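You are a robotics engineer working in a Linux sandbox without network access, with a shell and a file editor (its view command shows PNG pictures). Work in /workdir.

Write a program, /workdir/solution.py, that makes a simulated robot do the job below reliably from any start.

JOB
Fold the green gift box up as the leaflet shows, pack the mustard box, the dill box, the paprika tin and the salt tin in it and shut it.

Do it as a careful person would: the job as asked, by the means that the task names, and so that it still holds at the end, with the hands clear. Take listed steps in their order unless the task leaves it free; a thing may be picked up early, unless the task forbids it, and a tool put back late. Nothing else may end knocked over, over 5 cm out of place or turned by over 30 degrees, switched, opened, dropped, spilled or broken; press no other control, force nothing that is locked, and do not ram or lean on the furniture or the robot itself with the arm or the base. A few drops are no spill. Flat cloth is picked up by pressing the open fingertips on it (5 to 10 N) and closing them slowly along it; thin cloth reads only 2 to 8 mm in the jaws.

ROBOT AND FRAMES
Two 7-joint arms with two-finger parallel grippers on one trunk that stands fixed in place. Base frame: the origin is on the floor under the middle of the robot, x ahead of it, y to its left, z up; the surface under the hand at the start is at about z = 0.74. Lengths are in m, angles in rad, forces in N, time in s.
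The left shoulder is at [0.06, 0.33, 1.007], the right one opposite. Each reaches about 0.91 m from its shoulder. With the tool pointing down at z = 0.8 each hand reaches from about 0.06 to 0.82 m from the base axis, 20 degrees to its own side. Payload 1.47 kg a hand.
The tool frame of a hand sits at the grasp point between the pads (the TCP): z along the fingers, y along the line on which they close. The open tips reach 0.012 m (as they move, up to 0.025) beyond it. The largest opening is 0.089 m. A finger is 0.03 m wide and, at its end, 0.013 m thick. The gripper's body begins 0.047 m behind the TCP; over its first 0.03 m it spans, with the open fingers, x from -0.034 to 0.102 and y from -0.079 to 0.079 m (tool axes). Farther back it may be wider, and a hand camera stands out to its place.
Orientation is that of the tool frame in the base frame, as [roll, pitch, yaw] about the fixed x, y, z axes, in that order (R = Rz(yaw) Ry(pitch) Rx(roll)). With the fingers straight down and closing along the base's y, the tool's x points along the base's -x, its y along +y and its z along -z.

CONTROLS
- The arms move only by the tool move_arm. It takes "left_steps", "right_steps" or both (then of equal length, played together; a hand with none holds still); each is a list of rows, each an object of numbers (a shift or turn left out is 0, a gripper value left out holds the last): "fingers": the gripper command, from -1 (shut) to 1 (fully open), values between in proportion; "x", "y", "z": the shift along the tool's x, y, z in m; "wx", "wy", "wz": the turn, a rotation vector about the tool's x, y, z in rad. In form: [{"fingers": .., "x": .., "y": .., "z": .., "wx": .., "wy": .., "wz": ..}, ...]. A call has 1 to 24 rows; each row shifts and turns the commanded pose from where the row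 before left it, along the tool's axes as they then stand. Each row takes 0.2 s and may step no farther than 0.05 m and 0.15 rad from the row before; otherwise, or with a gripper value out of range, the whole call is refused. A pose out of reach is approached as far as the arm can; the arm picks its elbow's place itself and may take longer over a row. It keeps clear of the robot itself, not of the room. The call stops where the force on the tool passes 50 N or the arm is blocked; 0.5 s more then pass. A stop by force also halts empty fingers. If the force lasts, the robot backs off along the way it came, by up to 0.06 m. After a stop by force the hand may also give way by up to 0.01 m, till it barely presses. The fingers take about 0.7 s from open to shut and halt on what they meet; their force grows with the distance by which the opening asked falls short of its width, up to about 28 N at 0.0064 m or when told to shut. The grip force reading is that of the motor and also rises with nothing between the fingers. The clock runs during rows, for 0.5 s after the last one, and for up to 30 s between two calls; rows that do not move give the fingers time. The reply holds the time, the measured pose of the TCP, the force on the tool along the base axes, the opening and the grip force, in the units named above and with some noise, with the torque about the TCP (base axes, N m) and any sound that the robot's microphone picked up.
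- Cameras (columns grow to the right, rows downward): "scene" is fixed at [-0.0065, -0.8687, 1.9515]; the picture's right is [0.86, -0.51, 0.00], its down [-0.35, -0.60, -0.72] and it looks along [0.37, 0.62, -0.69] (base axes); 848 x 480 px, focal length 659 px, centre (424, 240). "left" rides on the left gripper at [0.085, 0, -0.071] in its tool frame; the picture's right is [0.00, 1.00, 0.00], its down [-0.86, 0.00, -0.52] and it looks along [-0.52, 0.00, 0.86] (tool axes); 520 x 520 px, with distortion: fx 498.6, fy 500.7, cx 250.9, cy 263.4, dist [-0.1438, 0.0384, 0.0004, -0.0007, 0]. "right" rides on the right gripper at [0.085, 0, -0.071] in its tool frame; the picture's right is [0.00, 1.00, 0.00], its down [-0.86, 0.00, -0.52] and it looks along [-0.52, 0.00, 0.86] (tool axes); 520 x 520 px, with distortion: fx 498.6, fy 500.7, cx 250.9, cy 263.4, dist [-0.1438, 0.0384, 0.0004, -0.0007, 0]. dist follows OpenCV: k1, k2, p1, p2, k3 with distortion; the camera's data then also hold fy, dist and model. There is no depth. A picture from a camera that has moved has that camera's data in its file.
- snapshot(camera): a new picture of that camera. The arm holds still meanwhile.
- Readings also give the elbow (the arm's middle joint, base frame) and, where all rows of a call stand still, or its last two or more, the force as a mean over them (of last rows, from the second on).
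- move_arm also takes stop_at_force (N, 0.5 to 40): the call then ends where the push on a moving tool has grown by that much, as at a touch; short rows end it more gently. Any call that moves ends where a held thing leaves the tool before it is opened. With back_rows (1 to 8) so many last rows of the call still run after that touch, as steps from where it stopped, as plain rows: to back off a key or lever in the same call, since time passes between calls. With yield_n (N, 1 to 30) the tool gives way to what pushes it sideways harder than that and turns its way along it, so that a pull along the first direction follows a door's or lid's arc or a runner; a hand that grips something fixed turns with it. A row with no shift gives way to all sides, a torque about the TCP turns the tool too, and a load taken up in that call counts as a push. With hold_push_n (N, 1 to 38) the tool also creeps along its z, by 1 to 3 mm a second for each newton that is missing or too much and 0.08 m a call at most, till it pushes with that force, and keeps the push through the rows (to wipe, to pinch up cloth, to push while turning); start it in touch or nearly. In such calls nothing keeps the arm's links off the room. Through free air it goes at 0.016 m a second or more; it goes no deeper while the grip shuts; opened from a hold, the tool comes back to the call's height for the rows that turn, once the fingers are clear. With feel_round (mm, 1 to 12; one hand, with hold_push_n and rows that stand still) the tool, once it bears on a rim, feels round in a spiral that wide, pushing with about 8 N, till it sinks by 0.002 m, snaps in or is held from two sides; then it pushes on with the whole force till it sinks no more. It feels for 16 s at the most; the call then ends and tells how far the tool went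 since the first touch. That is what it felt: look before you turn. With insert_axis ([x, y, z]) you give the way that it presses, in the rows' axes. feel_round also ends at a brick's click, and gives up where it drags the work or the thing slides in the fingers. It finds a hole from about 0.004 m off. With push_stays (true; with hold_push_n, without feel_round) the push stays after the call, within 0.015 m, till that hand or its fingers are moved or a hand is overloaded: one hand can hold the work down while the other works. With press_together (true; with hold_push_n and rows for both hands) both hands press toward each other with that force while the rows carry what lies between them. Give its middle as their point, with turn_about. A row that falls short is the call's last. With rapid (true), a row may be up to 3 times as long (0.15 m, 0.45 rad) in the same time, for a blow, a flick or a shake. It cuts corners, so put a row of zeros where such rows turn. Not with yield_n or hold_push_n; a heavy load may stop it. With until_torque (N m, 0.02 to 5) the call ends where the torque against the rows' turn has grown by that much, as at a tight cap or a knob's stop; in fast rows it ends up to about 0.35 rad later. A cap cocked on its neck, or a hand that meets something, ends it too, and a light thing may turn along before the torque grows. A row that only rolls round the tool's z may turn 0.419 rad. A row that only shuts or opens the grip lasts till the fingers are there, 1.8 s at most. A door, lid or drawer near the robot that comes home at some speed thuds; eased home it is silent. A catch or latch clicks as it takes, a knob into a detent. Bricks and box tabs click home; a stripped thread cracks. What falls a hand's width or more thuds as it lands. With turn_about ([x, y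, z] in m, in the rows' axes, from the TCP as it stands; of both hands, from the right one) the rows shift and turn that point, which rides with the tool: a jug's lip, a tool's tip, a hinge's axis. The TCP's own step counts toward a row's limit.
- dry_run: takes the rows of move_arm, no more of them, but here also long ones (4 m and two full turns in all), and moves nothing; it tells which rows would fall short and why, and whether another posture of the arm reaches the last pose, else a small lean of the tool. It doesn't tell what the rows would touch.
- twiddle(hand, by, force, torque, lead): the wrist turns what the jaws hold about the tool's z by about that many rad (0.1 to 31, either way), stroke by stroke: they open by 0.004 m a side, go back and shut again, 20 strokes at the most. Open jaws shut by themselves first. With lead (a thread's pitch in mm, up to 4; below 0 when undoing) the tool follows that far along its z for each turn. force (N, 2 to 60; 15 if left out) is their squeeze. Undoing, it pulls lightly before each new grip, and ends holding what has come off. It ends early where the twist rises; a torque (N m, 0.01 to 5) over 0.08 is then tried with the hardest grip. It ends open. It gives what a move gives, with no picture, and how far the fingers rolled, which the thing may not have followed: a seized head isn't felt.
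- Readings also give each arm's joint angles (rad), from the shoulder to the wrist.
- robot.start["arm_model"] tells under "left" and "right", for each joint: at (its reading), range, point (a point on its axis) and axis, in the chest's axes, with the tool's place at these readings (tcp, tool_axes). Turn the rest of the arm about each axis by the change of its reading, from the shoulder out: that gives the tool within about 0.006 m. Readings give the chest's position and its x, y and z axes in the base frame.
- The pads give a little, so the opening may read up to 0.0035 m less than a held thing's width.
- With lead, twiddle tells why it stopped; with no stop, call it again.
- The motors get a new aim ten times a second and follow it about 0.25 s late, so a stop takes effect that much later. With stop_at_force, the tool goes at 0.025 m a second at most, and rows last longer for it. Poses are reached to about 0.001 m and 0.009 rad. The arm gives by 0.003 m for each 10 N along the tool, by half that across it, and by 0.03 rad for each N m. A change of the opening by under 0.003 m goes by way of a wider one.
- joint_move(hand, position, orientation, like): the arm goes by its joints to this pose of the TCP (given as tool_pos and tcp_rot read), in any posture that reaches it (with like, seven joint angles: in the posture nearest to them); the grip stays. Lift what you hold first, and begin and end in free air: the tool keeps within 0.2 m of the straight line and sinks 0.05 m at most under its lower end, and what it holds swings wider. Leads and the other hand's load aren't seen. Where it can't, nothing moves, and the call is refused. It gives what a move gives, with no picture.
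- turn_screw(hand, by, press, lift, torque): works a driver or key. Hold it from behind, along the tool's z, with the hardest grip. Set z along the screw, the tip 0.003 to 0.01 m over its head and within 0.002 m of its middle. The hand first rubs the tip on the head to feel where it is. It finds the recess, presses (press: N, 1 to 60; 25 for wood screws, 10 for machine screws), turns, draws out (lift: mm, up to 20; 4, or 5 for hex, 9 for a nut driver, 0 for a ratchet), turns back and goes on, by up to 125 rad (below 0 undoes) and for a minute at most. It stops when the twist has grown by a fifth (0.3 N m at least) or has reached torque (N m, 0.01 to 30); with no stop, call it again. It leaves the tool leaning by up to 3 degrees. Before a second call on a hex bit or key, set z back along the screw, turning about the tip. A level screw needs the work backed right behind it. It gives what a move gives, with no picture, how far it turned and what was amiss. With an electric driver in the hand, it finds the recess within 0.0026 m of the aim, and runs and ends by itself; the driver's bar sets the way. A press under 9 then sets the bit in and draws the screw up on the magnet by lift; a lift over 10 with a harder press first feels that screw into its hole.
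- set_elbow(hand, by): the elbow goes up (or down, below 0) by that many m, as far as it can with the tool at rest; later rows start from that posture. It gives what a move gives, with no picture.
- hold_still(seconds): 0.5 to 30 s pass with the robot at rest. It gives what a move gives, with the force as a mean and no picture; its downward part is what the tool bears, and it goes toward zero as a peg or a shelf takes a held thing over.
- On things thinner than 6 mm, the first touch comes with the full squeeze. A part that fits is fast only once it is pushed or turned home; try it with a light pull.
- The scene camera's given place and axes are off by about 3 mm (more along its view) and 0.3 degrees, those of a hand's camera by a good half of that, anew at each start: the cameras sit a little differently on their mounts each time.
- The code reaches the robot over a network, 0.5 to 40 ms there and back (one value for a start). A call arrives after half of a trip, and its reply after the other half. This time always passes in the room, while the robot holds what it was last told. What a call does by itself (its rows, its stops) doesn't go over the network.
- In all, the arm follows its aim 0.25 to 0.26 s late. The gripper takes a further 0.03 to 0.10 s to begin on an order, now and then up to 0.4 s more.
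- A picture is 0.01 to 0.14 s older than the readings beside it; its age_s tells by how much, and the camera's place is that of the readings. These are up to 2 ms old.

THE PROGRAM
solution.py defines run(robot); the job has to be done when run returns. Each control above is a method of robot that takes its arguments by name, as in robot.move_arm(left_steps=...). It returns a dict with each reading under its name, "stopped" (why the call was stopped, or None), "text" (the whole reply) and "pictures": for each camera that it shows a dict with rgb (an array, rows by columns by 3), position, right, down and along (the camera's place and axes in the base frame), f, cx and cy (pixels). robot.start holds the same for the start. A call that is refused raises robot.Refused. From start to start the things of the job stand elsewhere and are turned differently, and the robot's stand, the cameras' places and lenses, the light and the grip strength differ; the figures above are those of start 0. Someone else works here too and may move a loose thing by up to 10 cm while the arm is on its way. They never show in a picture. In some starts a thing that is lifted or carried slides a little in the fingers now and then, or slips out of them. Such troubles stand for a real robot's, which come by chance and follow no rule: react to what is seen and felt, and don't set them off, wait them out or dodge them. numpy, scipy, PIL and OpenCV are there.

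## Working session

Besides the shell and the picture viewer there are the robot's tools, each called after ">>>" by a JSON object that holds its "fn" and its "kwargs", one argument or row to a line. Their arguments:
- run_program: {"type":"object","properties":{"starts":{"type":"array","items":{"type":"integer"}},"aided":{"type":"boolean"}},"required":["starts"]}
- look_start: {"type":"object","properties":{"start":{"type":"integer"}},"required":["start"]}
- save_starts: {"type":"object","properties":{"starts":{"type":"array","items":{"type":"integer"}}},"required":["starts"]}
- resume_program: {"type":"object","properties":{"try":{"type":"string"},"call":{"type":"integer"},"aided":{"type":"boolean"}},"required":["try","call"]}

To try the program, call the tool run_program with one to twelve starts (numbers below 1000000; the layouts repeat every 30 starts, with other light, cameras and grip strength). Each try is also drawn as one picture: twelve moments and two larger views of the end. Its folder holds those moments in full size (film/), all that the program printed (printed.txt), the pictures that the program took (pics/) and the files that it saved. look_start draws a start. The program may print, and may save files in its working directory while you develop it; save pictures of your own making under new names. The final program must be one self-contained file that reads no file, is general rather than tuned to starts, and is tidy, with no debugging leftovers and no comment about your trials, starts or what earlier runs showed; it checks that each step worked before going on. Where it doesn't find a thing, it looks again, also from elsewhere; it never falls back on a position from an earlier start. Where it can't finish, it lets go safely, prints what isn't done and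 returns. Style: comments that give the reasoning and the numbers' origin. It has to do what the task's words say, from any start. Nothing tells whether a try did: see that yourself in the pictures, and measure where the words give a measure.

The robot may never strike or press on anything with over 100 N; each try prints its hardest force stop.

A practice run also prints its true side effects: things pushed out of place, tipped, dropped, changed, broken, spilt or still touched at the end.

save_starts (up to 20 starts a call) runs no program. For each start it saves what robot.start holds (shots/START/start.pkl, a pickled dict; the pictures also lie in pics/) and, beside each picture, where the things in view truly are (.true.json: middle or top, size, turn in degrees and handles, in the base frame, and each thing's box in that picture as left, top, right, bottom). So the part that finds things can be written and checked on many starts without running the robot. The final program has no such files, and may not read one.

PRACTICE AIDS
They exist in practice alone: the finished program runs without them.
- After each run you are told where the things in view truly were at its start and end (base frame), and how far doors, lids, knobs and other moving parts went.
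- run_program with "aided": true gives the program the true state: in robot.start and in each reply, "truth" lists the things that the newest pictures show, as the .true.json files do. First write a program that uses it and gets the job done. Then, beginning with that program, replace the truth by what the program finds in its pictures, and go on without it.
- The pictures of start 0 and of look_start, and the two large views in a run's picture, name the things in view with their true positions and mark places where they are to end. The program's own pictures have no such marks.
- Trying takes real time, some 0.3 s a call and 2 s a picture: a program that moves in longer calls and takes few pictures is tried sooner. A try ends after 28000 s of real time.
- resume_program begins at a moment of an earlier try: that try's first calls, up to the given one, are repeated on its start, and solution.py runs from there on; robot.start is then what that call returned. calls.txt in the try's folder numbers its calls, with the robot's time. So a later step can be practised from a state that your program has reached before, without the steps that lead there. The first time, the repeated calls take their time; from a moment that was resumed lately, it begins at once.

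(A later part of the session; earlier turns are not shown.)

```bash
cd /workdir; cat src/a_geometry.py src/b_arms.py
```

```text
import functools
import itertools
import math
import re
from collections import namedtuple

import cv2
import numpy as np
from scipy.spatial.transform import Rotation

# ---------------------------------------------------------------------------
# Geometry. Lengths are in mm and angles in degrees; only the class Arms talks
# to the robot in m and rad.
# ---------------------------------------------------------------------------

U, V, UP = np.eye(3)
OTHER = {"left": "right", "right": "left"}
TABLE = 740.0       # height of the table's top

# A pose of the TCP, and the opening that goes with it (None: as it is).
Pose = namedtuple("Pose", "p R opening", defaults=[None])


class Failed(Exception):
    """A step could not be done."""


def sin(a):
    return math.sin(math.radians(a))


def cos(a):
    return math.cos(math.radians(a))


def wrap(a):
    return (a + 180) % 360 - 180


def vec(*v):
    return np.array(v, float)


def unit(v):
    return np.asarray(v, float) / np.linalg.norm(v)


def turn(axis, angle):
    return cv2.Rodrigues(unit(axis) * math.radians(angle))[0]


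def turn_between(R0, R1):
    """The rotation vector (rad, in the axes of R0) that leads from R0 to R1."""
    return cv2.Rodrigues(R0.T @ R1)[0].ravel()


def between_poses(a, b, share):
    return Pose(a.p + share * (b.p - a.p), a.R @ cv2.Rodrigues(share * turn_between(a.R, b.R))[0])


def axes(z, x):
    """Tool axes with the fingers along z and the camera as near to x as can be."""
    z = unit(z)
    x = unit(np.asarray(x, float) - z * np.dot(x, z))
    return np.column_stack([x, np.cross(z, x), z])


def leaning(towards, angle):
    """The fingers' direction when the wrist leans from upright towards a level direction."""
    return -unit([towards[0], towards[1], 0]) * sin(angle) - UP * cos(angle)


def tip_length(opening):
    """How far the tips stand beyond the TCP. They ride on 55 mm links: 12 mm open, 24.5 mm shut."""
    return math.sqrt(55 ** 2 - (opening / 2 - 9) ** 2) - 29.76


def shifted(pose, by):
    return pose._replace(p=pose.p + by)


def swung(pose, spot, axis, angle):
    """The pose turned about a spot that is given in its own axes."""
    arm, R = pose.R @ spot, turn(axis, angle)
    return pose._replace(p=pose.p + arm - R @ arm, R=R @ pose.R)


def backed(pose, by):
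    """The pose drawn back along its own fingers."""
    return shifted(pose, -by * pose.R[:, 2])


# ---------------------------------------------------------------------------
# The blank, measured in rectified pictures. Box axes: u to the right, v towards
# the lid, w up, from the middle of the floor's underside.
# ---------------------------------------------------------------------------

CARD = 3.0                          # thickness; the creases lie half way up
HALF_U, HALF_V = 98.0, 56.5         # creases round the floor
WALL = 61.0                         # height of front and back wall
EAR_U = 95.0                        # creases of the ears
SIDE, STRIP, INNER = 61.5, 6.8, 59.2    # outer wall, wall top, inner wall
LID, TUCK = 110.0, 54.5
WING_U = 87.5                       # creases of the lid's wings
FLAP_U = HALF_U + SIDE + STRIP + INNER      # end of a flat side flap
TUCK_V = HALF_V + WALL + LID + TUCK         # end of the flat tuck flap

# A panel hangs on its parent by a crease; `out` is the way it points while flat.
Panel = namedtuple("Panel", "parent crease out outline")


def blank_panels():
    def mirrored(half):
        return half + [(-u, v) for u, v in reversed(half)]

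    top_v, lid_v = HALF_V + WALL, HALF_V + WALL + LID
    notch = [(11 * cos(a), 11 * sin(a) - top_v) for a in (0, 30, 60, 80)]
    panels = {
        "floor": Panel(None, None, None, mirrored([(HALF_U, -HALF_V), (HALF_U, HALF_V)])),
        "front": Panel("floor", (0, -HALF_V), (0, -1), mirrored([(EAR_U, -HALF_V), (EAR_U, -top_v)] + notch)),
        "back": Panel("floor", (0, HALF_V), (0, 1), mirrored([(EAR_U, HALF_V), (EAR_U, top_v)])),
        "lid": Panel("back", (0, top_v), (0, 1), mirrored([(WING_U, top_v), (WING_U, lid_v)])),
        "tuck": Panel("lid", (0, lid_v), (0, 1),
                      mirrored([(82.5, lid_v), (82.5, 262), (80, 272), (72.5, 279.5), (62.5, TUCK_V)])),
    }
    ear = [(EAR_U, 59.5), (143.5, 59.5), (147.5, 63.5), (147.5, 100), (123, 114.5), (EAR_U, 114.5)]
    wing = [(WING_U, 119), (103, 124.5), (121, 139.5), (139, 166), (139, 202), (WING_U, 220)]
    for s in (-1, 1):
        for wall, f in (("front", -1), ("back", 1)):
            panels[wall + " ear", s] = Panel(wall, (s * EAR_U, 0), (s, 0), [(s * u, f * v) for u, v in ear])
        panels["wing", s] = Panel("lid", (s * WING_U, 0), (s, 0), [(s * u, v) for u, v in wing])
        parent, u = "floor", HALF_U
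        for name, width, near, far in (("outer", SIDE, 57.5, 57.5), ("strip", STRIP, 53.5, 53.5), ("inner", INNER, 53.5, 50.5)):
            outline = [(s * u, -near), (s * (u + width), -far), (s * (u + width), far), (s * u, near)]
            panels[name, s] = Panel(parent, (s * u, 0), (s, 0), outline)
            parent, u = (name, s), u + width
    return panels


PANELS = blank_panels()


class Box:
    """Where the box lies and how far each crease is folded (0 is flat, inwards counts up)."""

    def __init__(self, x, y, yaw, folds=None):
        self.x, self.y, self.yaw = x, y, yaw
        self.folds = dict(folds or {})
        self.origin = vec(x, y, TABLE)
        self.R = turn(UP, yaw)

    def at(self, x, y, yaw):
        return Box(x, y, yaw, self.folds)

    def folded(self, folds):
        return Box(self.x, self.y, self.yaw, {**self.folds, **folds})

    def to_base(self, points):
        return np.asarray(points, float) @ self.R.T + self.origin

    def from_base(self, points):
        return (np.asarray(points, float) - self.origin) @ self.R

    def frames(self):
        """For each panel (R, t), which take its points on the flat blank to the base frame."""
        frames = {"floor": (self.R, self.origin)}
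        for name, panel in PANELS.items():
            if panel.parent:
                R, t = frames[panel.parent]
                crease = vec(*panel.crease, CARD / 2)
                fold = turn((panel.out[1], -panel.out[0], 0), self.folds.get(name, 0.0))
                frames[name] = (R @ fold, t + R @ (crease - fold @ crease))
        return frames

    def pose(self, point, z, x, opening, spot=(0, 0)):
        """The pose that puts a spot of the fingertips (tool x, y) on a point; all in box axes."""
        R = self.R @ axes(z, x)
        return Pose(self.to_base(point) - R @ vec(*spot, tip_length(opening)), R, opening)


# ---------------------------------------------------------------------------
# The arms: their reach, the room they take, and their moves.
# ---------------------------------------------------------------------------

EASY, DOABLE = 0.9, 1.4     # strains of an arm: one to plan for, and one to put up with


class Chain:
    """The kinematics of one arm, from the model that the robot gives."""

    def __init__(self, model, chest, chest_axes):
        A = np.array(chest_axes, float).T
        self.zero = np.array(model["at"])
        self.low, self.high = (np.array(model["range"]) + (0.1, -0.1)).T
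        self.points = 1000 * (np.array(model["point"]) @ A.T + chest)
        self.axes = np.array([unit(A @ a) for a in model["axis"]])
        self.tcp = 1000 * (A @ model["tcp"] + chest)
        self.R = Rotation.from_matrix(A @ np.array(model["tool_axes"]).T).as_matrix()
        self.shoulder = self.points[0]
        self.twists = np.zeros((7, 4, 4))       # how points move as each joint begins to turn
        self.twists[:, :3, :3] = np.cross(np.eye(3), self.axes[:, None])
        self.twists[:, :3, 3] = np.cross(self.points, self.axes)

    def forward(self, q):
        """The TCP's pose, and for each joint the matrix that takes its link from the model's place to its own."""
        angles = (q - self.zero)[:, None, None]
        links = np.eye(4) + np.sin(angles) * self.twists + (1 - np.cos(angles)) * (self.twists @ self.twists)
        for i in range(1, 7):
            links[i] = links[i - 1] @ links[i]
        R, t = links[6, :3, :3], links[6, :3, 3]
        return Pose(R @ self.tcp + t, R @ self.R), links

    def jacobian(self, q):
        """The TCP's pose, and how fast it shifts (in m) and turns as each joint turns."""
        pose, links = self.forward(q)
        R, t = links[:, :3, :3], links[:, :3, 3]
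        shifts = R @ (self.twists[:, :3, :3] @ ((pose.p - t)[:, None] @ R).transpose(0, 2, 1) + self.twists[:, :3, 3:])
        return pose, shifts[:, :, 0].T / 1000, (R @ self.axes[:, :, None])[:, :, 0].T

    def near(self, pose, q):
        """Joint angles for the pose, found from q, with the elbow up; None if there are none."""
        q = np.array(q, float)
        for i in range(40):
            now, shifts, turns = self.jacobian(q)
            miss = np.concatenate([(pose.p - now.p) / 1000, 0.3 * now.R @ turn_between(now.R, pose.R)])
            J = np.vstack([shifts, 0.3 * turns])
            inverse = J.T @ np.linalg.inv(J @ J.T + 1e-4 * np.eye(6))
            step = inverse @ miss
            if i < 30:      # the spare freedom goes to untwisting the upper arm, which lifts the elbow
                spare = np.eye(7)[2] - inverse @ J[:, 2]
                step -= (q[2] + step[2]) * spare / max(spare[2], 0.3)
            size = np.abs(step).max()
            q = np.clip(q + step * 0.5 / max(size, 0.5), self.low, self.high)
            if size < 2e-3:
                break
        return q if np.linalg.norm(miss) < 3e-3 else None

    def strain(self, q):
        """Low for an easy posture: elbow up and bent, wrist away from its stops."""
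        return (2 * abs(q[2]) + 0.2 * abs(q[4]) + 0.1 * abs(q[6]) + 3 * max(0, abs(q[6]) - 2.7)
                + 3 * max(0, 0.95 - q[3]) + 2 * max(0, 0.3 - q[5]))

    def solve(self, pose):
        """The easiest posture for the pose, or None."""
        d = pose.p - 250 * pose.R[:, 2] - self.shoulder
        if np.linalg.norm(d) > 740:     # upper arm 293, forearm 351, wrist offset 76
            return None
        swing = math.atan2(d[1], d[0]) * self.axes[0][2]
        found = [self.near(pose, [swing, 0.2, 0, 1.8, 0, 1.2, roll]) for roll in (-1.6, 1.6)]
        return min((q for q in found if q is not None), key=self.strain, default=None)

    def follow(self, poses):
        """Postures along a path, or None if some part of it is out of reach."""
        postures = [self.solve(poses[0])]
        for pose in poses[1:]:
            if postures[-1] is not None:
                postures.append(self.near(pose, postures[-1]))
        return None if postures[-1] is None else postures

    def balls(self, q, opening):
        """Balls that fill out the hand and the forearm."""
        pose, links = self.forward(q)
        elbow, wrist = (links[i, :3] @ (*self.points[i], 1) for i in (3, 5))
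        return np.vstack([hand_balls(pose._replace(opening=opening)), np.linspace((*wrist, 55), (*elbow, 55), 5)])


def hand_balls(pose):
    """Balls (x, y, z, radius) that fill out the wrist, the camera and the fingers; sized from pictures."""
    h, t = pose.opening / 2, tip_length(pose.opening)
    balls = [(0, 0, -160, 48), (0, 0, -220, 52), (-40, 0, -98, 27), (88, 0, -85, 22), (60, 0, -105, 15)]
    for s in (-1, 1):
        balls += [(0, s * (h + 4), t - 12, 14), (0, s * (h + 8), t - 34, 16), (0, s * (h + 19), t - 54, 16),
                  (0, s * 68, -54, 14), (0, s * 64, -78, 18), (0, s * 24, -72, 27), (0, s * 16, -112, 38)]
    balls = np.array(balls, float)
    balls[:, :3] = balls[:, :3] @ pose.R.T + pose.p
    return balls


# A block is something to keep clear of: its middle, its axes and its half sizes.
Block = namedtuple("Block", "middle R half")


def card_blocks(box, names=PANELS):
    blocks, frames = [], box.frames()
    for name in names:
        (R, t), outline = frames[name], np.array(PANELS[name].outline)
        low, high = np.r_[outline.min(0), 0], np.r_[outline.max(0), CARD]
        blocks.append(Block(R @ (low + high) / 2 + t, R, (high - low) / 2))
    return blocks


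def gap_to_blocks(balls, blocks):
    middles, Rs, halves = (np.array(part) for part in zip(*blocks))
    local = np.einsum("bnj,bjk->bnk", balls[None, :, :3] - middles[:, None], Rs)
    outside = np.maximum(np.abs(local) - halves[:, None], 0)
    return (np.linalg.norm(outside, axis=2) - balls[:, 3]).min()


def gap_between(balls, others):
    apart = np.linalg.norm(balls[:, None, :3] - others[None, :, :3], axis=2)
    return (apart - balls[:, 3:] - others[:, 3]).min()


class Arms:
    """Turns paths of poses into the robot's rows and keeps track of where the arms are aimed."""

    def __init__(self, robot):
        self.robot = robot
        self.reading = start = robot.start
        self.chains = {hand: Chain(start["arm_model"][hand], start["chest position"], start["chest axes"])
                       for hand in OTHER}
        self.aim = {hand: self.pose(hand) for hand in OTHER}
        self.unsure = set()     # hands whose aim the robot has moved by itself
        self.holding = {}       # the force (a vector) with which a hand holds the work down
        self.clicks = 0         # how many have been heard

    def call(self, control, **arguments):
        reply = getattr(self.robot, control)(**arguments)
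        self.clicks += str(reply.get("heard")).count("click")
        return reply

    def pose(self, hand):
        R = Rotation.from_euler("xyz", self.reading[hand + "_tcp_rot"]).as_matrix()
        return Pose(1000 * np.array(self.reading[hand + "_tool_pos"]), R)

    def opening(self, hand):
        return 1000 * self.reading[hand + "_opening"]

    def tip(self, hand):
        pose = self.pose(hand)
        return pose.p + pose.R[:, 2] * tip_length(self.opening(hand))

    def force(self, hand):
        return np.array(self.reading.get(hand + "_mean force", self.reading[hand + "_ft_force"]))

    def joints(self, hand):
        return np.array(self.reading[hand + "_joint angles"])

    def balls(self, hand):
        return self.chains[hand].balls(self.joints(hand), self.opening(hand))

    def give(self, hand):
        """The matrix of how far the hand gives, in mm for each newton: each joint by 1 mrad for a N m, and
        0.26 mm on top of that (fitted to pushes on a table). It does not give straight along the force."""
        shifts = self.chains[hand].jacobian(self.joints(hand))[1]
        return shifts @ shifts.T + 0.26 * np.eye(3)

    def steps(self, hand, path, speed):
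        """The path cut into poses a row apart: `speed` mm and 0.14 rad at most (the robot allows 0.15)."""
        last, steps = self.aim[hand], []
        for pose in path:
            angle = np.linalg.norm(turn_between(last.R, pose.R))
            n = max(1, math.ceil(np.linalg.norm(pose.p - last.p) / speed), math.ceil(angle / 0.14))
            steps += [between_poses(last, pose, k / n)._replace(opening=pose.opening) for k in range(1, n + 1)]
            last = pose
        return steps

    def send(self, hand, steps, **options):
        """One call of move_arm. Returns why it stopped, or None."""
        rows, last = [], self.aim[hand]
        self.holding.pop(hand, None)
        for pose in steps:
            values = np.r_[last.R.T @ (pose.p - last.p) / 1000, turn_between(last.R, pose.R)]
            rows.append(dict(zip(("x", "y", "z", "wx", "wy", "wz"), values.tolist())))
            if pose.opening is not None:
                rows[-1]["fingers"] = float(np.clip(pose.opening / 44.5 - 1, -1, 1))
            last = pose
        self.reading = self.call("move_arm", **{hand + "_steps": rows}, **options)
        stopped, fell_short = self.reading["stopped"], "out of reach" in self.reading["text"]
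        if fell_short and not stopped and np.linalg.norm(self.pose(hand).p - last.p) > 10:
            stopped = "sent out of its reach"
        # Rows count from the robot's own aim, which can't be read. The pose shows it to about 1 mm,
        # and less well under a load, so a reading is only blended in unless the robot has moved the aim.
        force = self.force(hand)
        loaded = np.linalg.norm(force) > 1.5
        share = 1.0 if stopped or fell_short or hand in self.unsure else 0.0 if loaded else 0.4
        self.aim[hand] = between_poses(last, shifted(self.pose(hand), -self.give(hand) @ force * loaded), share)
        if not loaded:
            self.unsure.discard(hand)
        # A jolt on either hand ends the push of the one that holds the work down; it is then taken up anew.
        other = OTHER[hand]
        if other in self.holding and self.force(other)[2] < -0.5 * self.holding[other][2]:
            self.aim[other] = self.pose(other)
            self.hold_down(other, self.holding[other])
        return stopped

    def move(self, hand, path, speed=45, holding=False):
        """Follows the path. Card that both fingers touched counts as a held thing, and the robot
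        halts when it leaves them; unless something is meant to be held, the move then goes on."""
        steps = self.steps(hand, path, speed)
        while steps:
            stopped = self.send(hand, steps[:24])
            if not stopped:
                steps = steps[24:]
            elif "held thing" in stopped and not holding or f"({OTHER[hand]} hand)" in stopped:
                row = re.search(r"row (\d+)", stopped)
                steps = self.steps(hand, steps[min(int(row.group(1)) if row else 24, 24, len(steps)) - 1:], speed)
            else:
                raise Failed(f"the {hand} hand was {stopped}")

    def hold_down(self, hand, force):
        self.push(hand, [self.aim[hand]] * 12, force, push_stays=True)
        self.holding[hand] = force

    def push(self, hand, path, force, in_touch=True, **options):
        """Follows a short path while pushing with a steady force.

        In touch, the aim has to creep the way that the arm gives, or the force would come out askew."""
        axis = unit(self.give(hand) @ force if in_touch else force)
        steps = self.steps(hand, path, 45)
        self.unsure.add(hand)
        stopped = self.send(hand, steps, hold_push_n=float(force @ axis), insert_axis=(self.aim[hand].R.T @ axis).tolist(), **options)
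        if not stopped:
            self.aim[hand] = self.aim[hand]._replace(R=steps[-1].R)

    def touch(self, hand, pose, newtons=2):
        """Creeps towards the pose; true if something was met on the way."""
        return bool(self.send(hand, self.steps(hand, [pose], 2)[:24], stop_at_force=newtons))

    def grip(self, hand, opening):
        """Sets the fingers and returns the opening at which they came to rest."""
        self.move(hand, [self.aim[hand]._replace(opening=opening)])
        return self.opening(hand)

    def wait(self, seconds):
        self.reading = self.call("hold_still", seconds=seconds)

    def travel(self, hand, goal, blocks, holding=False):
        """Goes through free air to the pose, clear of the blocks and of the other arm.

        The way is planned in joint angles, so that the wrist unwinds the right way round and
        the elbow stays up; it is then sent as rows."""
        chain, others = self.chains[hand], self.balls(OTHER[hand])
        opening = max(self.opening(hand), goal.opening or 0)
        first, last = self.joints(hand), chain.solve(goal)
        if last is None or gap_between(chain.balls(last, opening), others) < 0:
            raise Failed(f"the {hand} hand cannot get to {goal.p.round()}")

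        def between(q0, q1):
            n = math.ceil(max(np.abs(q1 - q0).max() / 0.05, 1))
            return [q0 + (q1 - q0) * k / n for k in range(1, n + 1)]

        def gap(q):
            balls = chain.balls(q, opening)
            return min(gap_to_blocks(balls, blocks), gap_between(balls, others) - 15)

        def drawn_back(q):
            """The posture itself, and ones with the hand drawn back, higher or nearer to the shoulder."""
            pose = chain.forward(q)[0]
            home = unit((chain.shoulder - pose.p) * [1, 1, 0])
            found = [chain.near(shifted(backed(pose, back), UP * up + home * nearer), q) for back, up, nearer
                     in ((70, 0, 0), (0, 90, 20), (0, 60, 120), (90, 90, 40), (0, 180, 60), (0, 260, 140))]
            return [q] + [v for v in found if v is not None]

        def length(way):
            return sum(np.abs(b - a).max() for a, b in zip(way, way[1:]))

        # The ends may lie closer to the work than the 25 mm wanted on the way.
        ends = [(chain.forward(q)[0].p, gap(q) - 3) for q in (first, last)]

        def clear(q):
            p = chain.forward(q)[0].p
            return gap(q) >= min(25, *(least + 0.1 * np.linalg.norm(p - end) for end, least in ends))

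        ways = sorted(([first, a, b, last] for a in drawn_back(first) for b in drawn_back(last)), key=length)
        for way in ways:
            postures = [q for a, b in zip(way, way[1:]) if a is not b for q in between(a, b)]
            if all(map(clear, postures)):
                break
        else:
            raise Failed(f"no free way for the {hand} hand to {goal.p.round()}")
        path = [chain.forward(q)[0]._replace(opening=goal.opening) for q in postures[:-1]]
        self.move(hand, thinned(self.aim[hand], path + [goal]), holding=holding)


def thinned(start, path):
    """Leaves out poses of a dense path as long as each row stays within the robot's limits."""
    kept = [start]
    for pose, following in zip(path, path[1:]):
        if (np.linalg.norm(following.p - kept[-1].p) > 45
                or np.linalg.norm(turn_between(kept[-1].R, following.R)) > 0.14):
            kept.append(pose)
    return kept[1:] + path[-1:]
```

```bash
cd /workdir; sed -n 1,400p src/e_steps.py
```

```text
# ---------------------------------------------------------------------------
# The steps of the job.
#
# A crease springs back by 20 degrees at least, and keeps about 0.59 of the
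# angle at which it has been held for a few seconds. Whatever is to stay upright
# by itself is therefore bent to 150 degrees or more.
# ---------------------------------------------------------------------------

PAD = 7.5           # thickness of a fingertip
FACE = 15.0         # half the width of a finger
HAND_AT = {-1: "left", 1: "right"}


def on_arc(radius, angle, outside=0.0):
    """(away from the box, up) from a crease, for a point of its flap, `outside` mm off the middle layer."""
    return radius * cos(angle) + outside * sin(angle), CARD / 2 + radius * sin(angle) - outside * cos(angle)


def holder_pose(box, u, v, towards, lean, camera=1):
    """Shut fingers standing on the floor with their lowest edge at (u, v), the wrist leaning away."""
    towards = unit([*towards, 0])
    return box.pose((u, v, CARD), leaning(towards, lean), camera * towards, 0, (camera * FACE, 0))


class Flap:
    """Poses of fingers that work on a flap of the floor from outside, with their flat side."""

    def __init__(self, box, outwards, length, opening=0, along=0.0, camera=1):
        self.box, self.outwards, self.length, self.opening, self.camera = box, outwards, length, opening, camera
        self.crease = outwards * [HALF_U, HALF_V, 0] + along * np.cross(UP, outwards)
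        self.inwards = box.R @ -outwards

    def finger(self, out, w, lean=0):
        """The fingers' leading edge `out` mm from the crease and w mm above the table."""
        return self.box.pose(self.crease + out * self.outwards + w * UP, leaning(self.outwards, lean),
                             -self.camera * self.outwards, self.opening, (self.camera * FACE, 0))

    def beside(self, w):
        return self.finger(self.length + 8, w)

    def on(self, radius, angle, lean=0):
        return self.finger(*on_arc(radius, angle, CARD / 2), lean)


class Step:
    """A step of the job, done chiefly by the hand on one side of the box (1: right, -1: left)."""

    yaws = (-90, -105, -75, -120, -60)      # headings of the box to choose from; at -90 its front faces the robot
    margin = 15                             # mm between card and tray
    least = {}                              # the angles that these creases have at least once the step is done
    disturbed = ()                          # other creases that it may change
    tilt = 0                                # how far from the side they are looked at

    def __init__(self, scene, side):
        self.scene, self.arms, self.side = scene, scene.arms, side

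    @property
    def hand(self):
        return HAND_AT[self.side]

    @property
    def box(self):
        return self.scene.box

    def paths(self, box):
        """(hand, poses): the farthest poses of each stretch of the work, by which a place for it is chosen."""
        raise NotImplementedError

    def act(self):
        raise NotImplementedError

    def done(self):
        self.scene.survey(self.hand, [*self.least, *self.disturbed], self.tilt)
        return all(self.box.folds.get(crease, 0) >= angle for crease, angle in self.least.items())

    def suits(self, box, strain, spare):
        """Whether the step can be done with the box there, with that many mm to spare."""
        return (box.x - self.scene.edge >= 60 + spare and self.scene.tray_gap(box) >= self.margin + spare
                and all(self.scene.effort(hand, poses) <= strain for hand, poses in self.paths(box)))

    def expect(self, folds):
        self.scene.box = self.box.folded(folds)

    def pinch(self, hand):
        """Shuts the fingers on a single layer of card, which reads 3 mm."""
        if not 1.5 < self.arms.grip(hand, 0) < 8:
            raise Failed(f"the {hand} hand has missed the card")

    def floor_holder(self, box):
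        """The other hand, standing on the half of the floor that is farther from this side."""
        return holder_pose(box, -50 * self.side, -12, (-self.side, -1), 20, -1)

    def hold_down(self, pose, force):
        hand = OTHER[self.hand]
        if hand not in self.arms.holding:
            self.scene.let_go()
            self.scene.reach(hand, shifted(pose, 2 * UP))
            self.arms.hold_down(hand, force)

    def press_down_to(self, goal, newtons):
        """The arm gives by up to 1 mm a newton: aims lower till the hand is at the goal's height."""
        arms, hand = self.arms, self.hand
        for _ in range(12):
            short = arms.pose(hand).p[2] - goal.p[2]
            if short < 2:
                break
            spare = newtons - arms.force(hand)[2]
            arms.move(hand, [shifted(arms.aim[hand], -UP * np.clip(0.5 * spare, 0, min(short, 4)))] * 3)
        arms.wait(6)

    def find_edge(self, flap, newtons, twist=0):
        """Sets the fingertips on the table beside the flap's 3 mm edge and pushes on that edge."""
        arms, hand = self.arms, self.hand
        above, below = (swung(flap.beside(w), np.zeros(3), UP, twist) for w in (5, -6))
        arms.move(hand, [above], 15)
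        if not arms.touch(hand, below):     # the flap juts out over the table's edge
            arms.move(hand, [shifted(arms.aim[hand], UP * (TABLE + 0.5 - arms.tip(hand)[2]))])
        arms.push(hand, [arms.aim[hand]] * 7, 3 * flap.inwards, in_touch=False)
        arms.push(hand, [arms.aim[hand]] * 5, newtons * flap.inwards)

    def get_under(self, flap, newtons):
        """Gets the open fingers under a flap that lies flat on the table.

        Friction lifts its edge, but a fingertip never gets lower on that edge than where it began.
        So one finger lifts the edge while the other stays low and then takes it over."""
        arms, hand, twist = self.arms, self.hand, 5
        self.find_edge(flap, newtons, twist)
        corner, tip = flap.opening / 2 + PAD, tip_length(flap.opening)
        first, second = vec(FACE, corner, tip), vec(FACE, -corner, tip - 13)
        tilt = math.degrees(math.asin(13 / (2 * corner)))

        def push(path):
            arms.push(hand, path, newtons * flap.inwards)

        # The edge draws back by about 1.5 mm as it rises.
        push([shifted(swung(arms.aim[hand], first, -flap.inwards, tilt * share), share * (16 * UP + 1.5 * flap.inwards))
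              for share in np.linspace(0, 1, 7)[1:]])
        level = swung(arms.aim[hand], first, UP, -twist)
        twisted = swung(level, second, UP, -twist)
        push([level, twisted, twisted] + [swung(twisted, second, flap.inwards, tilt * k / 3) for k in range(1, 4)])
        level = swung(arms.aim[hand], second, UP, twist)
        push([shifted(swung(level, second, np.cross(flap.inwards, UP), lean), lift * UP)
              for lift, lean in ((0, 0), (5, 8), (9, 16), (12, 24), (15, 32), (18, 40))])
        arms.move(hand, [flap.finger(flap.length - 18, 28, 48), flap.finger(flap.length - 30, 31, 55)], 6)


class RaiseFront(Step):
    """Done wherever the blank lies, for only a raised wall gives a good hold to slide it by."""

    name = "raise the front wall"
    least = {"front": 78}
    disturbed = (("front ear", -1), ("front ear", 1))

    def suits(self, box, strain, spare):
        return True

    def plan(self):
        """The working hand's side, its flap while it lifts the wall and while it creases it, and the pose
        of the hand that holds the floor down behind the wall; or None.

        While the wall is lifted the hands are in line, or the blank would turn. For creasing they need more room."""
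        box, scene = self.box, self.scene
        swept = [block for angle in (90, 120, 150) for block in card_blocks(box.folded({"front": angle}), ("front", *self.disturbed))]

        def rated(hand, poses):
            """The effort that the poses take, and the room."""
            chain, effort = self.arms.chains[hand], scene.effort(hand, poses)
            if effort > DOABLE:
                return math.inf, None
            return effort, np.vstack([chain.balls(q, 0) for q in chain.follow(poses)])

        @functools.cache
        def working(hand, lift_u, crease_u, camera):
            lift, crease = (Flap(box, -V, WALL, 0, u, camera) for u in (lift_u, crease_u))
            return lift, crease, *rated(hand, [lift.beside(60), lift.beside(0), lift.on(46, 100), crease.finger(-62, 28)])

        @functools.cache
        def holding(hand, u, azimuth, lean, camera):
            pose = holder_pose(box, u, 35, (cos(azimuth), sin(azimuth)), lean, camera)
            if gap_to_blocks(hand_balls(pose), swept) < 3:
                return pose, math.inf, None
            return pose, *rated(hand, [backed(pose, 50), pose])

        azimuths = (-30, -15, *range(0, 181, 30), 195, 210)
        stands = itertools.product((-75, -60, -40, 40, 60, 75), azimuths, (25, 32, 40, 50), (1, -1))
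        best, least = None, math.inf
        works = list(itertools.product(OTHER, (-45, -25, 25, 45), (-40, 40), (-1, 1)))    # clear of the thumb notch
        for stand, (hand, lift_u, crease_u, camera) in itertools.product(sorted(stands, key=lambda stand: stand[2]), works):
            if abs(stand[0] - lift_u) > 50:
                continue
            lift, crease, effort, worker = working(hand, lift_u, crease_u, camera)
            cost = effort + stand[2] / 25 + abs(stand[0] - lift_u) / 100 + abs(stand[0] - crease_u) / 200
            if cost < least:
                pose, effort, holder = holding(OTHER[hand], *stand)
                uncrossed = SIDE_OF[hand] * (crease.finger(0, 0).p - backed(pose, 250).p)[1] > -40
                if cost + effort < least and uncrossed and gap_between(worker, holder) > 10:
                    best, least = (-SIDE_OF[hand], lift, crease, pose), cost + effort
        return best

    def drag_nearer(self):
        """Presses the open fingers on the blank and drags it to where the farther shoulder is nearest."""
        scene, arms, box = self.scene, self.arms, self.box
        places = (box.at(box.x + x, box.y + y, box.yaw) for x, y in itertools.product(range(-90, 91, 10), repeat=2))
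        places = sorted(places, key=lambda place: max(np.linalg.norm(place.origin - chain.shoulder) for chain in arms.chains.values()))
        goal = next((place for place in places if place.x > scene.edge + 70 and scene.tray_gap(place) > 15), box)
        way = goal.origin - box.origin
        poses = [box.pose((0, 20, CARD + 2), -UP, x, 70) for x in (U, V, -U, -V)]
        effort, hand, pose = min(((scene.effort(hand, [pose, shifted(pose, way)]), hand, pose) for hand in OTHER for pose in poses),
                                 key=lambda choice: choice[0])
        if effort == math.inf or goal is box:
            raise Failed("the hands cannot both get at the blank")
        scene.reach(hand, pose)
        arms.push(hand, [arms.aim[hand]] * 6, -12 * UP)
        arms.push(hand, [shifted(arms.aim[hand], way * k / 12) for k in range(1, 13)], -12 * UP)
        scene.box = goal
        scene.withdraw(hand)
        scene.survey(hand)

    def lift_edge(self, flap, angles, newtons):
        """Takes the edge along its arc by friction, pushing it towards the crease all the while."""
        arms, hand = self.arms, self.hand

        def spoke(a):
            return flap.length * (UP * sin(a) - flap.inwards * cos(a))

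        for a0, a1 in zip(angles, angles[1:]):
            path = [shifted(arms.aim[hand], spoke(a) - spoke(a0)) for a in np.linspace(a0, a1, 5)[1:]]
            arms.push(hand, path, -newtons * unit(spoke((a0 + a1) / 2)))
            if arms.force(hand) @ flap.inwards > -0.3 * newtons:
                raise Failed("the front wall's edge has slipped off the fingers")

    def act(self):
        self.scene.let_go()
        for _ in range(4):
            if plan := self.plan():
                break
            self.drag_nearer()
        else:
            raise Failed("the blank does not let itself be dragged into reach")
        self.side, flap, crease, holder = plan
        arms, hand, angle = self.arms, self.hand, self.box.folds.get("front", 0)
        # The table's friction (0.45) alone would barely bear the push on the edge, so the holder pulls against it.
        self.hold_down(holder, -30 * UP - 6 * flap.inwards)
        self.scene.reach(hand, flap.beside(12))
        if angle < 6:
            # The first stroke leaves the edge 8 mm up, so that the second can begin from below it.
            self.find_edge(flap, 13)
            self.lift_edge(flap, (0, 12, 28), 13)
            arms.move(hand, [flap.finger(WALL + 3, 24)], 10)
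        if angle < 30:
            arms.move(hand, [flap.finger(WALL + 4, 2.5)], 10)
            arms.push(hand, [arms.aim[hand]] * 5, 3 * flap.inwards, in_touch=False)
            arms.push(hand, [arms.aim[hand]] * 3, 9 * flap.inwards)
            self.lift_edge(flap, max(angle, 8) + vec(6, 22, 38), 9)
        arms.move(hand, [flap.finger(25, 36), flap.finger(0, 44), flap.on(46, 100), crease.on(48, 120), crease.on(50, 135)], 8)
        # Beyond 135 degrees the ears bear on the side flaps and have to bend: the tips press on the top edge.
        arms.move(hand, [crease.finger(-52, 38), crease.finger(-62, 28)], 6)
        self.press_down_to(crease.finger(-62, 33), 22)
        arms.move(hand, [crease.finger(-62, 50), crease.finger(-56, 70), crease.finger(-30, 110)], 12)
        self.expect({"front": 87, **dict.fromkeys(self.disturbed, -16)})
        self.scene.busy.discard(hand)
        self.scene.let_go()


class LiftBack(Step):
    """Back wall, lid and tuck flap come up in one piece, as their creases are still stiff."""

    name = "lift the back wall"
    yaws = (0, 15, -15, 30, -30)    # the hand leans far out over the tuck flap, which it can only do at its own side
    least = {"back": 25}

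    def flap(self, box):
        return Flap(box, V, TUCK_V - HALF_V, 46)

    def holder(self, box):
        return holder_pose(box, 0, -5, (0, -1), 25)

    def paths(self, box):
        flap = self.flap(box)
        return [("right", [self.holder(box)]),
                ("left", [flap.beside(0), flap.on(195, 8, 55), flap.on(195, 95, 55), flap.on(260, 38, 55)])]

    def suits(self, box, strain, spare):
        return self.flap(box).beside(0).p[0] > self.scene.edge + 35 and super().suits(box, strain, spare)    # both tips on the table

    def act(self):
        arms, flap = self.arms, self.flap(self.box)
        self.hold_down(self.holder(self.box), -22 * UP)
        self.scene.reach("left", flap.beside(12))
        self.get_under(flap, 5)
        arms.move("left", [flap.on(195, a, 55) for a in range(15, 96, 10)], 25)
        arms.move("left", [flap.on(200, a, 55) for a in (80, 65, 50, 38)] + [flap.on(260, 38, 55)], 35)
        self.expect({"back": 40})
        self.scene.busy.discard("left")
        self.scene.let_go()


class CreaseBack(Step):
    """The hand takes the lid and folds the back wall far forward with it. The lid is kept upright
    meanwhile, so it leans back afterwards and leaves the box open."""

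    name = "crease the back wall"
    yaws = LiftBack.yaws
    drift = 26              # the box is drawn forward this far, or wall and lid would lock against each other
    margin = 15 + drift
    least = {"back": 80}
    disturbed = ("lid", ("back ear", -1), ("back ear", 1))
    tilt = 30

    def grip(self, box, wall, lid, ahead=0, opening=0):
        """The fingers over the tuck flap and on to the lid, for these slopes of back wall and lid."""
        out, w = on_arc(WALL, wall)
        along = vec(0, cos(lid), sin(lid))
        # The gripper's body begins 47 mm behind the TCP; it stays 4 mm off the tuck's edge.
        point = vec(0, HALF_V + out - ahead, w) + along * (LID + TUCK - 43)
        return Pose(box.to_base(point), box.R @ axes(-along, U), opening)

    def paths(self, box):
        return [("left", [backed(self.grip(box, 40, 40), 70), self.grip(box, 125, 130, 24), self.grip(box, 158, 90, 26)])]

    def act(self):
        arms, box, wall = self.arms, self.box, self.box.folds["back"]
        lid = wall + box.folds.get("lid", 0)

        def walk(*way):
            arms.move("left", [self.grip(box, *place) for place in way], 15, holding=True)

        self.scene.reach("left", self.grip(box, wall, lid, opening=70), 70)
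        self.pinch("left")
        walk(*np.linspace((wall, lid), (90, 90), 5)[1:])
        walk((102, 108, 12), (115, 122, 20), (125, 130, 24), (129, 122, 26))
        # From 135 degrees on the ears have to bend. The lid must be upright by then, or the push would drive the box away.
        walk((129, 105, 26), (130, 90, 26), (144, 90, 26), (158, 90, 26))
        self.scene.box = box.at(*box.to_base(-self.drift * V)[:2], box.yaw)
        self.press_down_to(shifted(self.grip(box, 159, 90, 26), -4 * UP), 32)
        walk(*((wall, lid, self.drift) for wall, lid in ((148, 95), (135, 95), (120, 90), (105, 82), (94, 72))))
        arms.grip("left", 89)
        self.scene.withdraw("left")
        self.scene.box = box.at(*box.to_base(-14 * V)[:2], box.yaw)
        self.expect({"back": 92, "lid": -32, ("back ear", -1): -42, ("back ear", 1): -42})

    def done(self):
        # The ears show best how far the wall has been bent: 161 degrees leave them at -42, and 144 at -5.
        return super().done() and self.box.folds["back ear", -1] + self.box.folds["back ear", 1] < -40


class FoldEars(Step):
    """The hand comes from the side. One finger sweeps the ear in and on towards its wall, while the
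    other backs that wall from outside."""

    def __init__(self, scene, side):
        super().__init__(scene, side)
        self.name = f"fold in the {self.hand} ears"
        self.least = {("front ear", side): 55, ("back ear", side): 55}

    def pose(self, box, end, u, inside, opening=38):
        """Astride the plane of the front (end -1) or back wall (end 1), the inner pad `inside` mm within it."""
        v = end * (HALF_V - inside + opening / 2)
        return box.pose((self.side * u, v, 22), leaning(self.side * U, 62), UP, opening)

    def paths(self, box):
        poses = [backed(self.pose(box, -1, 124, -58), 45), self.pose(box, -1, 70, 28),
                 backed(self.pose(box, 1, 124, -58), 45), self.pose(box, 1, 70, 28)]
        return [(OTHER[self.hand], [self.floor_holder(box)]), (self.hand, poses)]

    def act(self):
        arms, hand = self.arms, self.hand
        self.hold_down(self.floor_holder(self.box), -22 * UP)
        for end, wall in ((-1, "front"), (1, "back")):
            def way(*places):
                return [self.pose(self.box, end, *place) for place in places]

            start = self.pose(self.box, end, 124, -58)
            if hand in self.scene.busy:
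                arms.move(hand, [backed(start, 45), start], 30)
            else:
                self.scene.reach(hand, start, 45)
            arms.move(hand, way((124, -42), (132, -28), (138, -12), (138, 10), (128, 24), (112, 30),
                                (95, 30), (70, 28), (70, 23, 29), (70, 17.5, 19)), 8)
            arms.wait(2.5)
            arms.move(hand, way((112, 17.5, 19)), 12)
            self.expect({(wall + " ear", self.side): 87})
            # That has dragged the wall outwards, where the ear's corner would block the side wall: it is nudged back.
            arms.move(hand, way((115, -25, 19), (85, -25, 19), (85, -12, 19)), 15)
            arms.move(hand, way((85, -6, 19)) * 3, 3)
            arms.move(hand, way((85, -20, 19)) + [backed(self.pose(self.box, end, 124, -20, 19), 45)], 20)
        self.scene.busy.discard(hand)


class LiftSide(Step):
    def __init__(self, scene, side):
        super().__init__(scene, side)
        self.name = f"lift the {self.hand} side wall"
        self.least = {("outer", side): 30}

    def flap(self, box):
        return Flap(box, self.side * U, FLAP_U + 3 - HALF_U, 46)      # its tabs stand out by 3 mm
```

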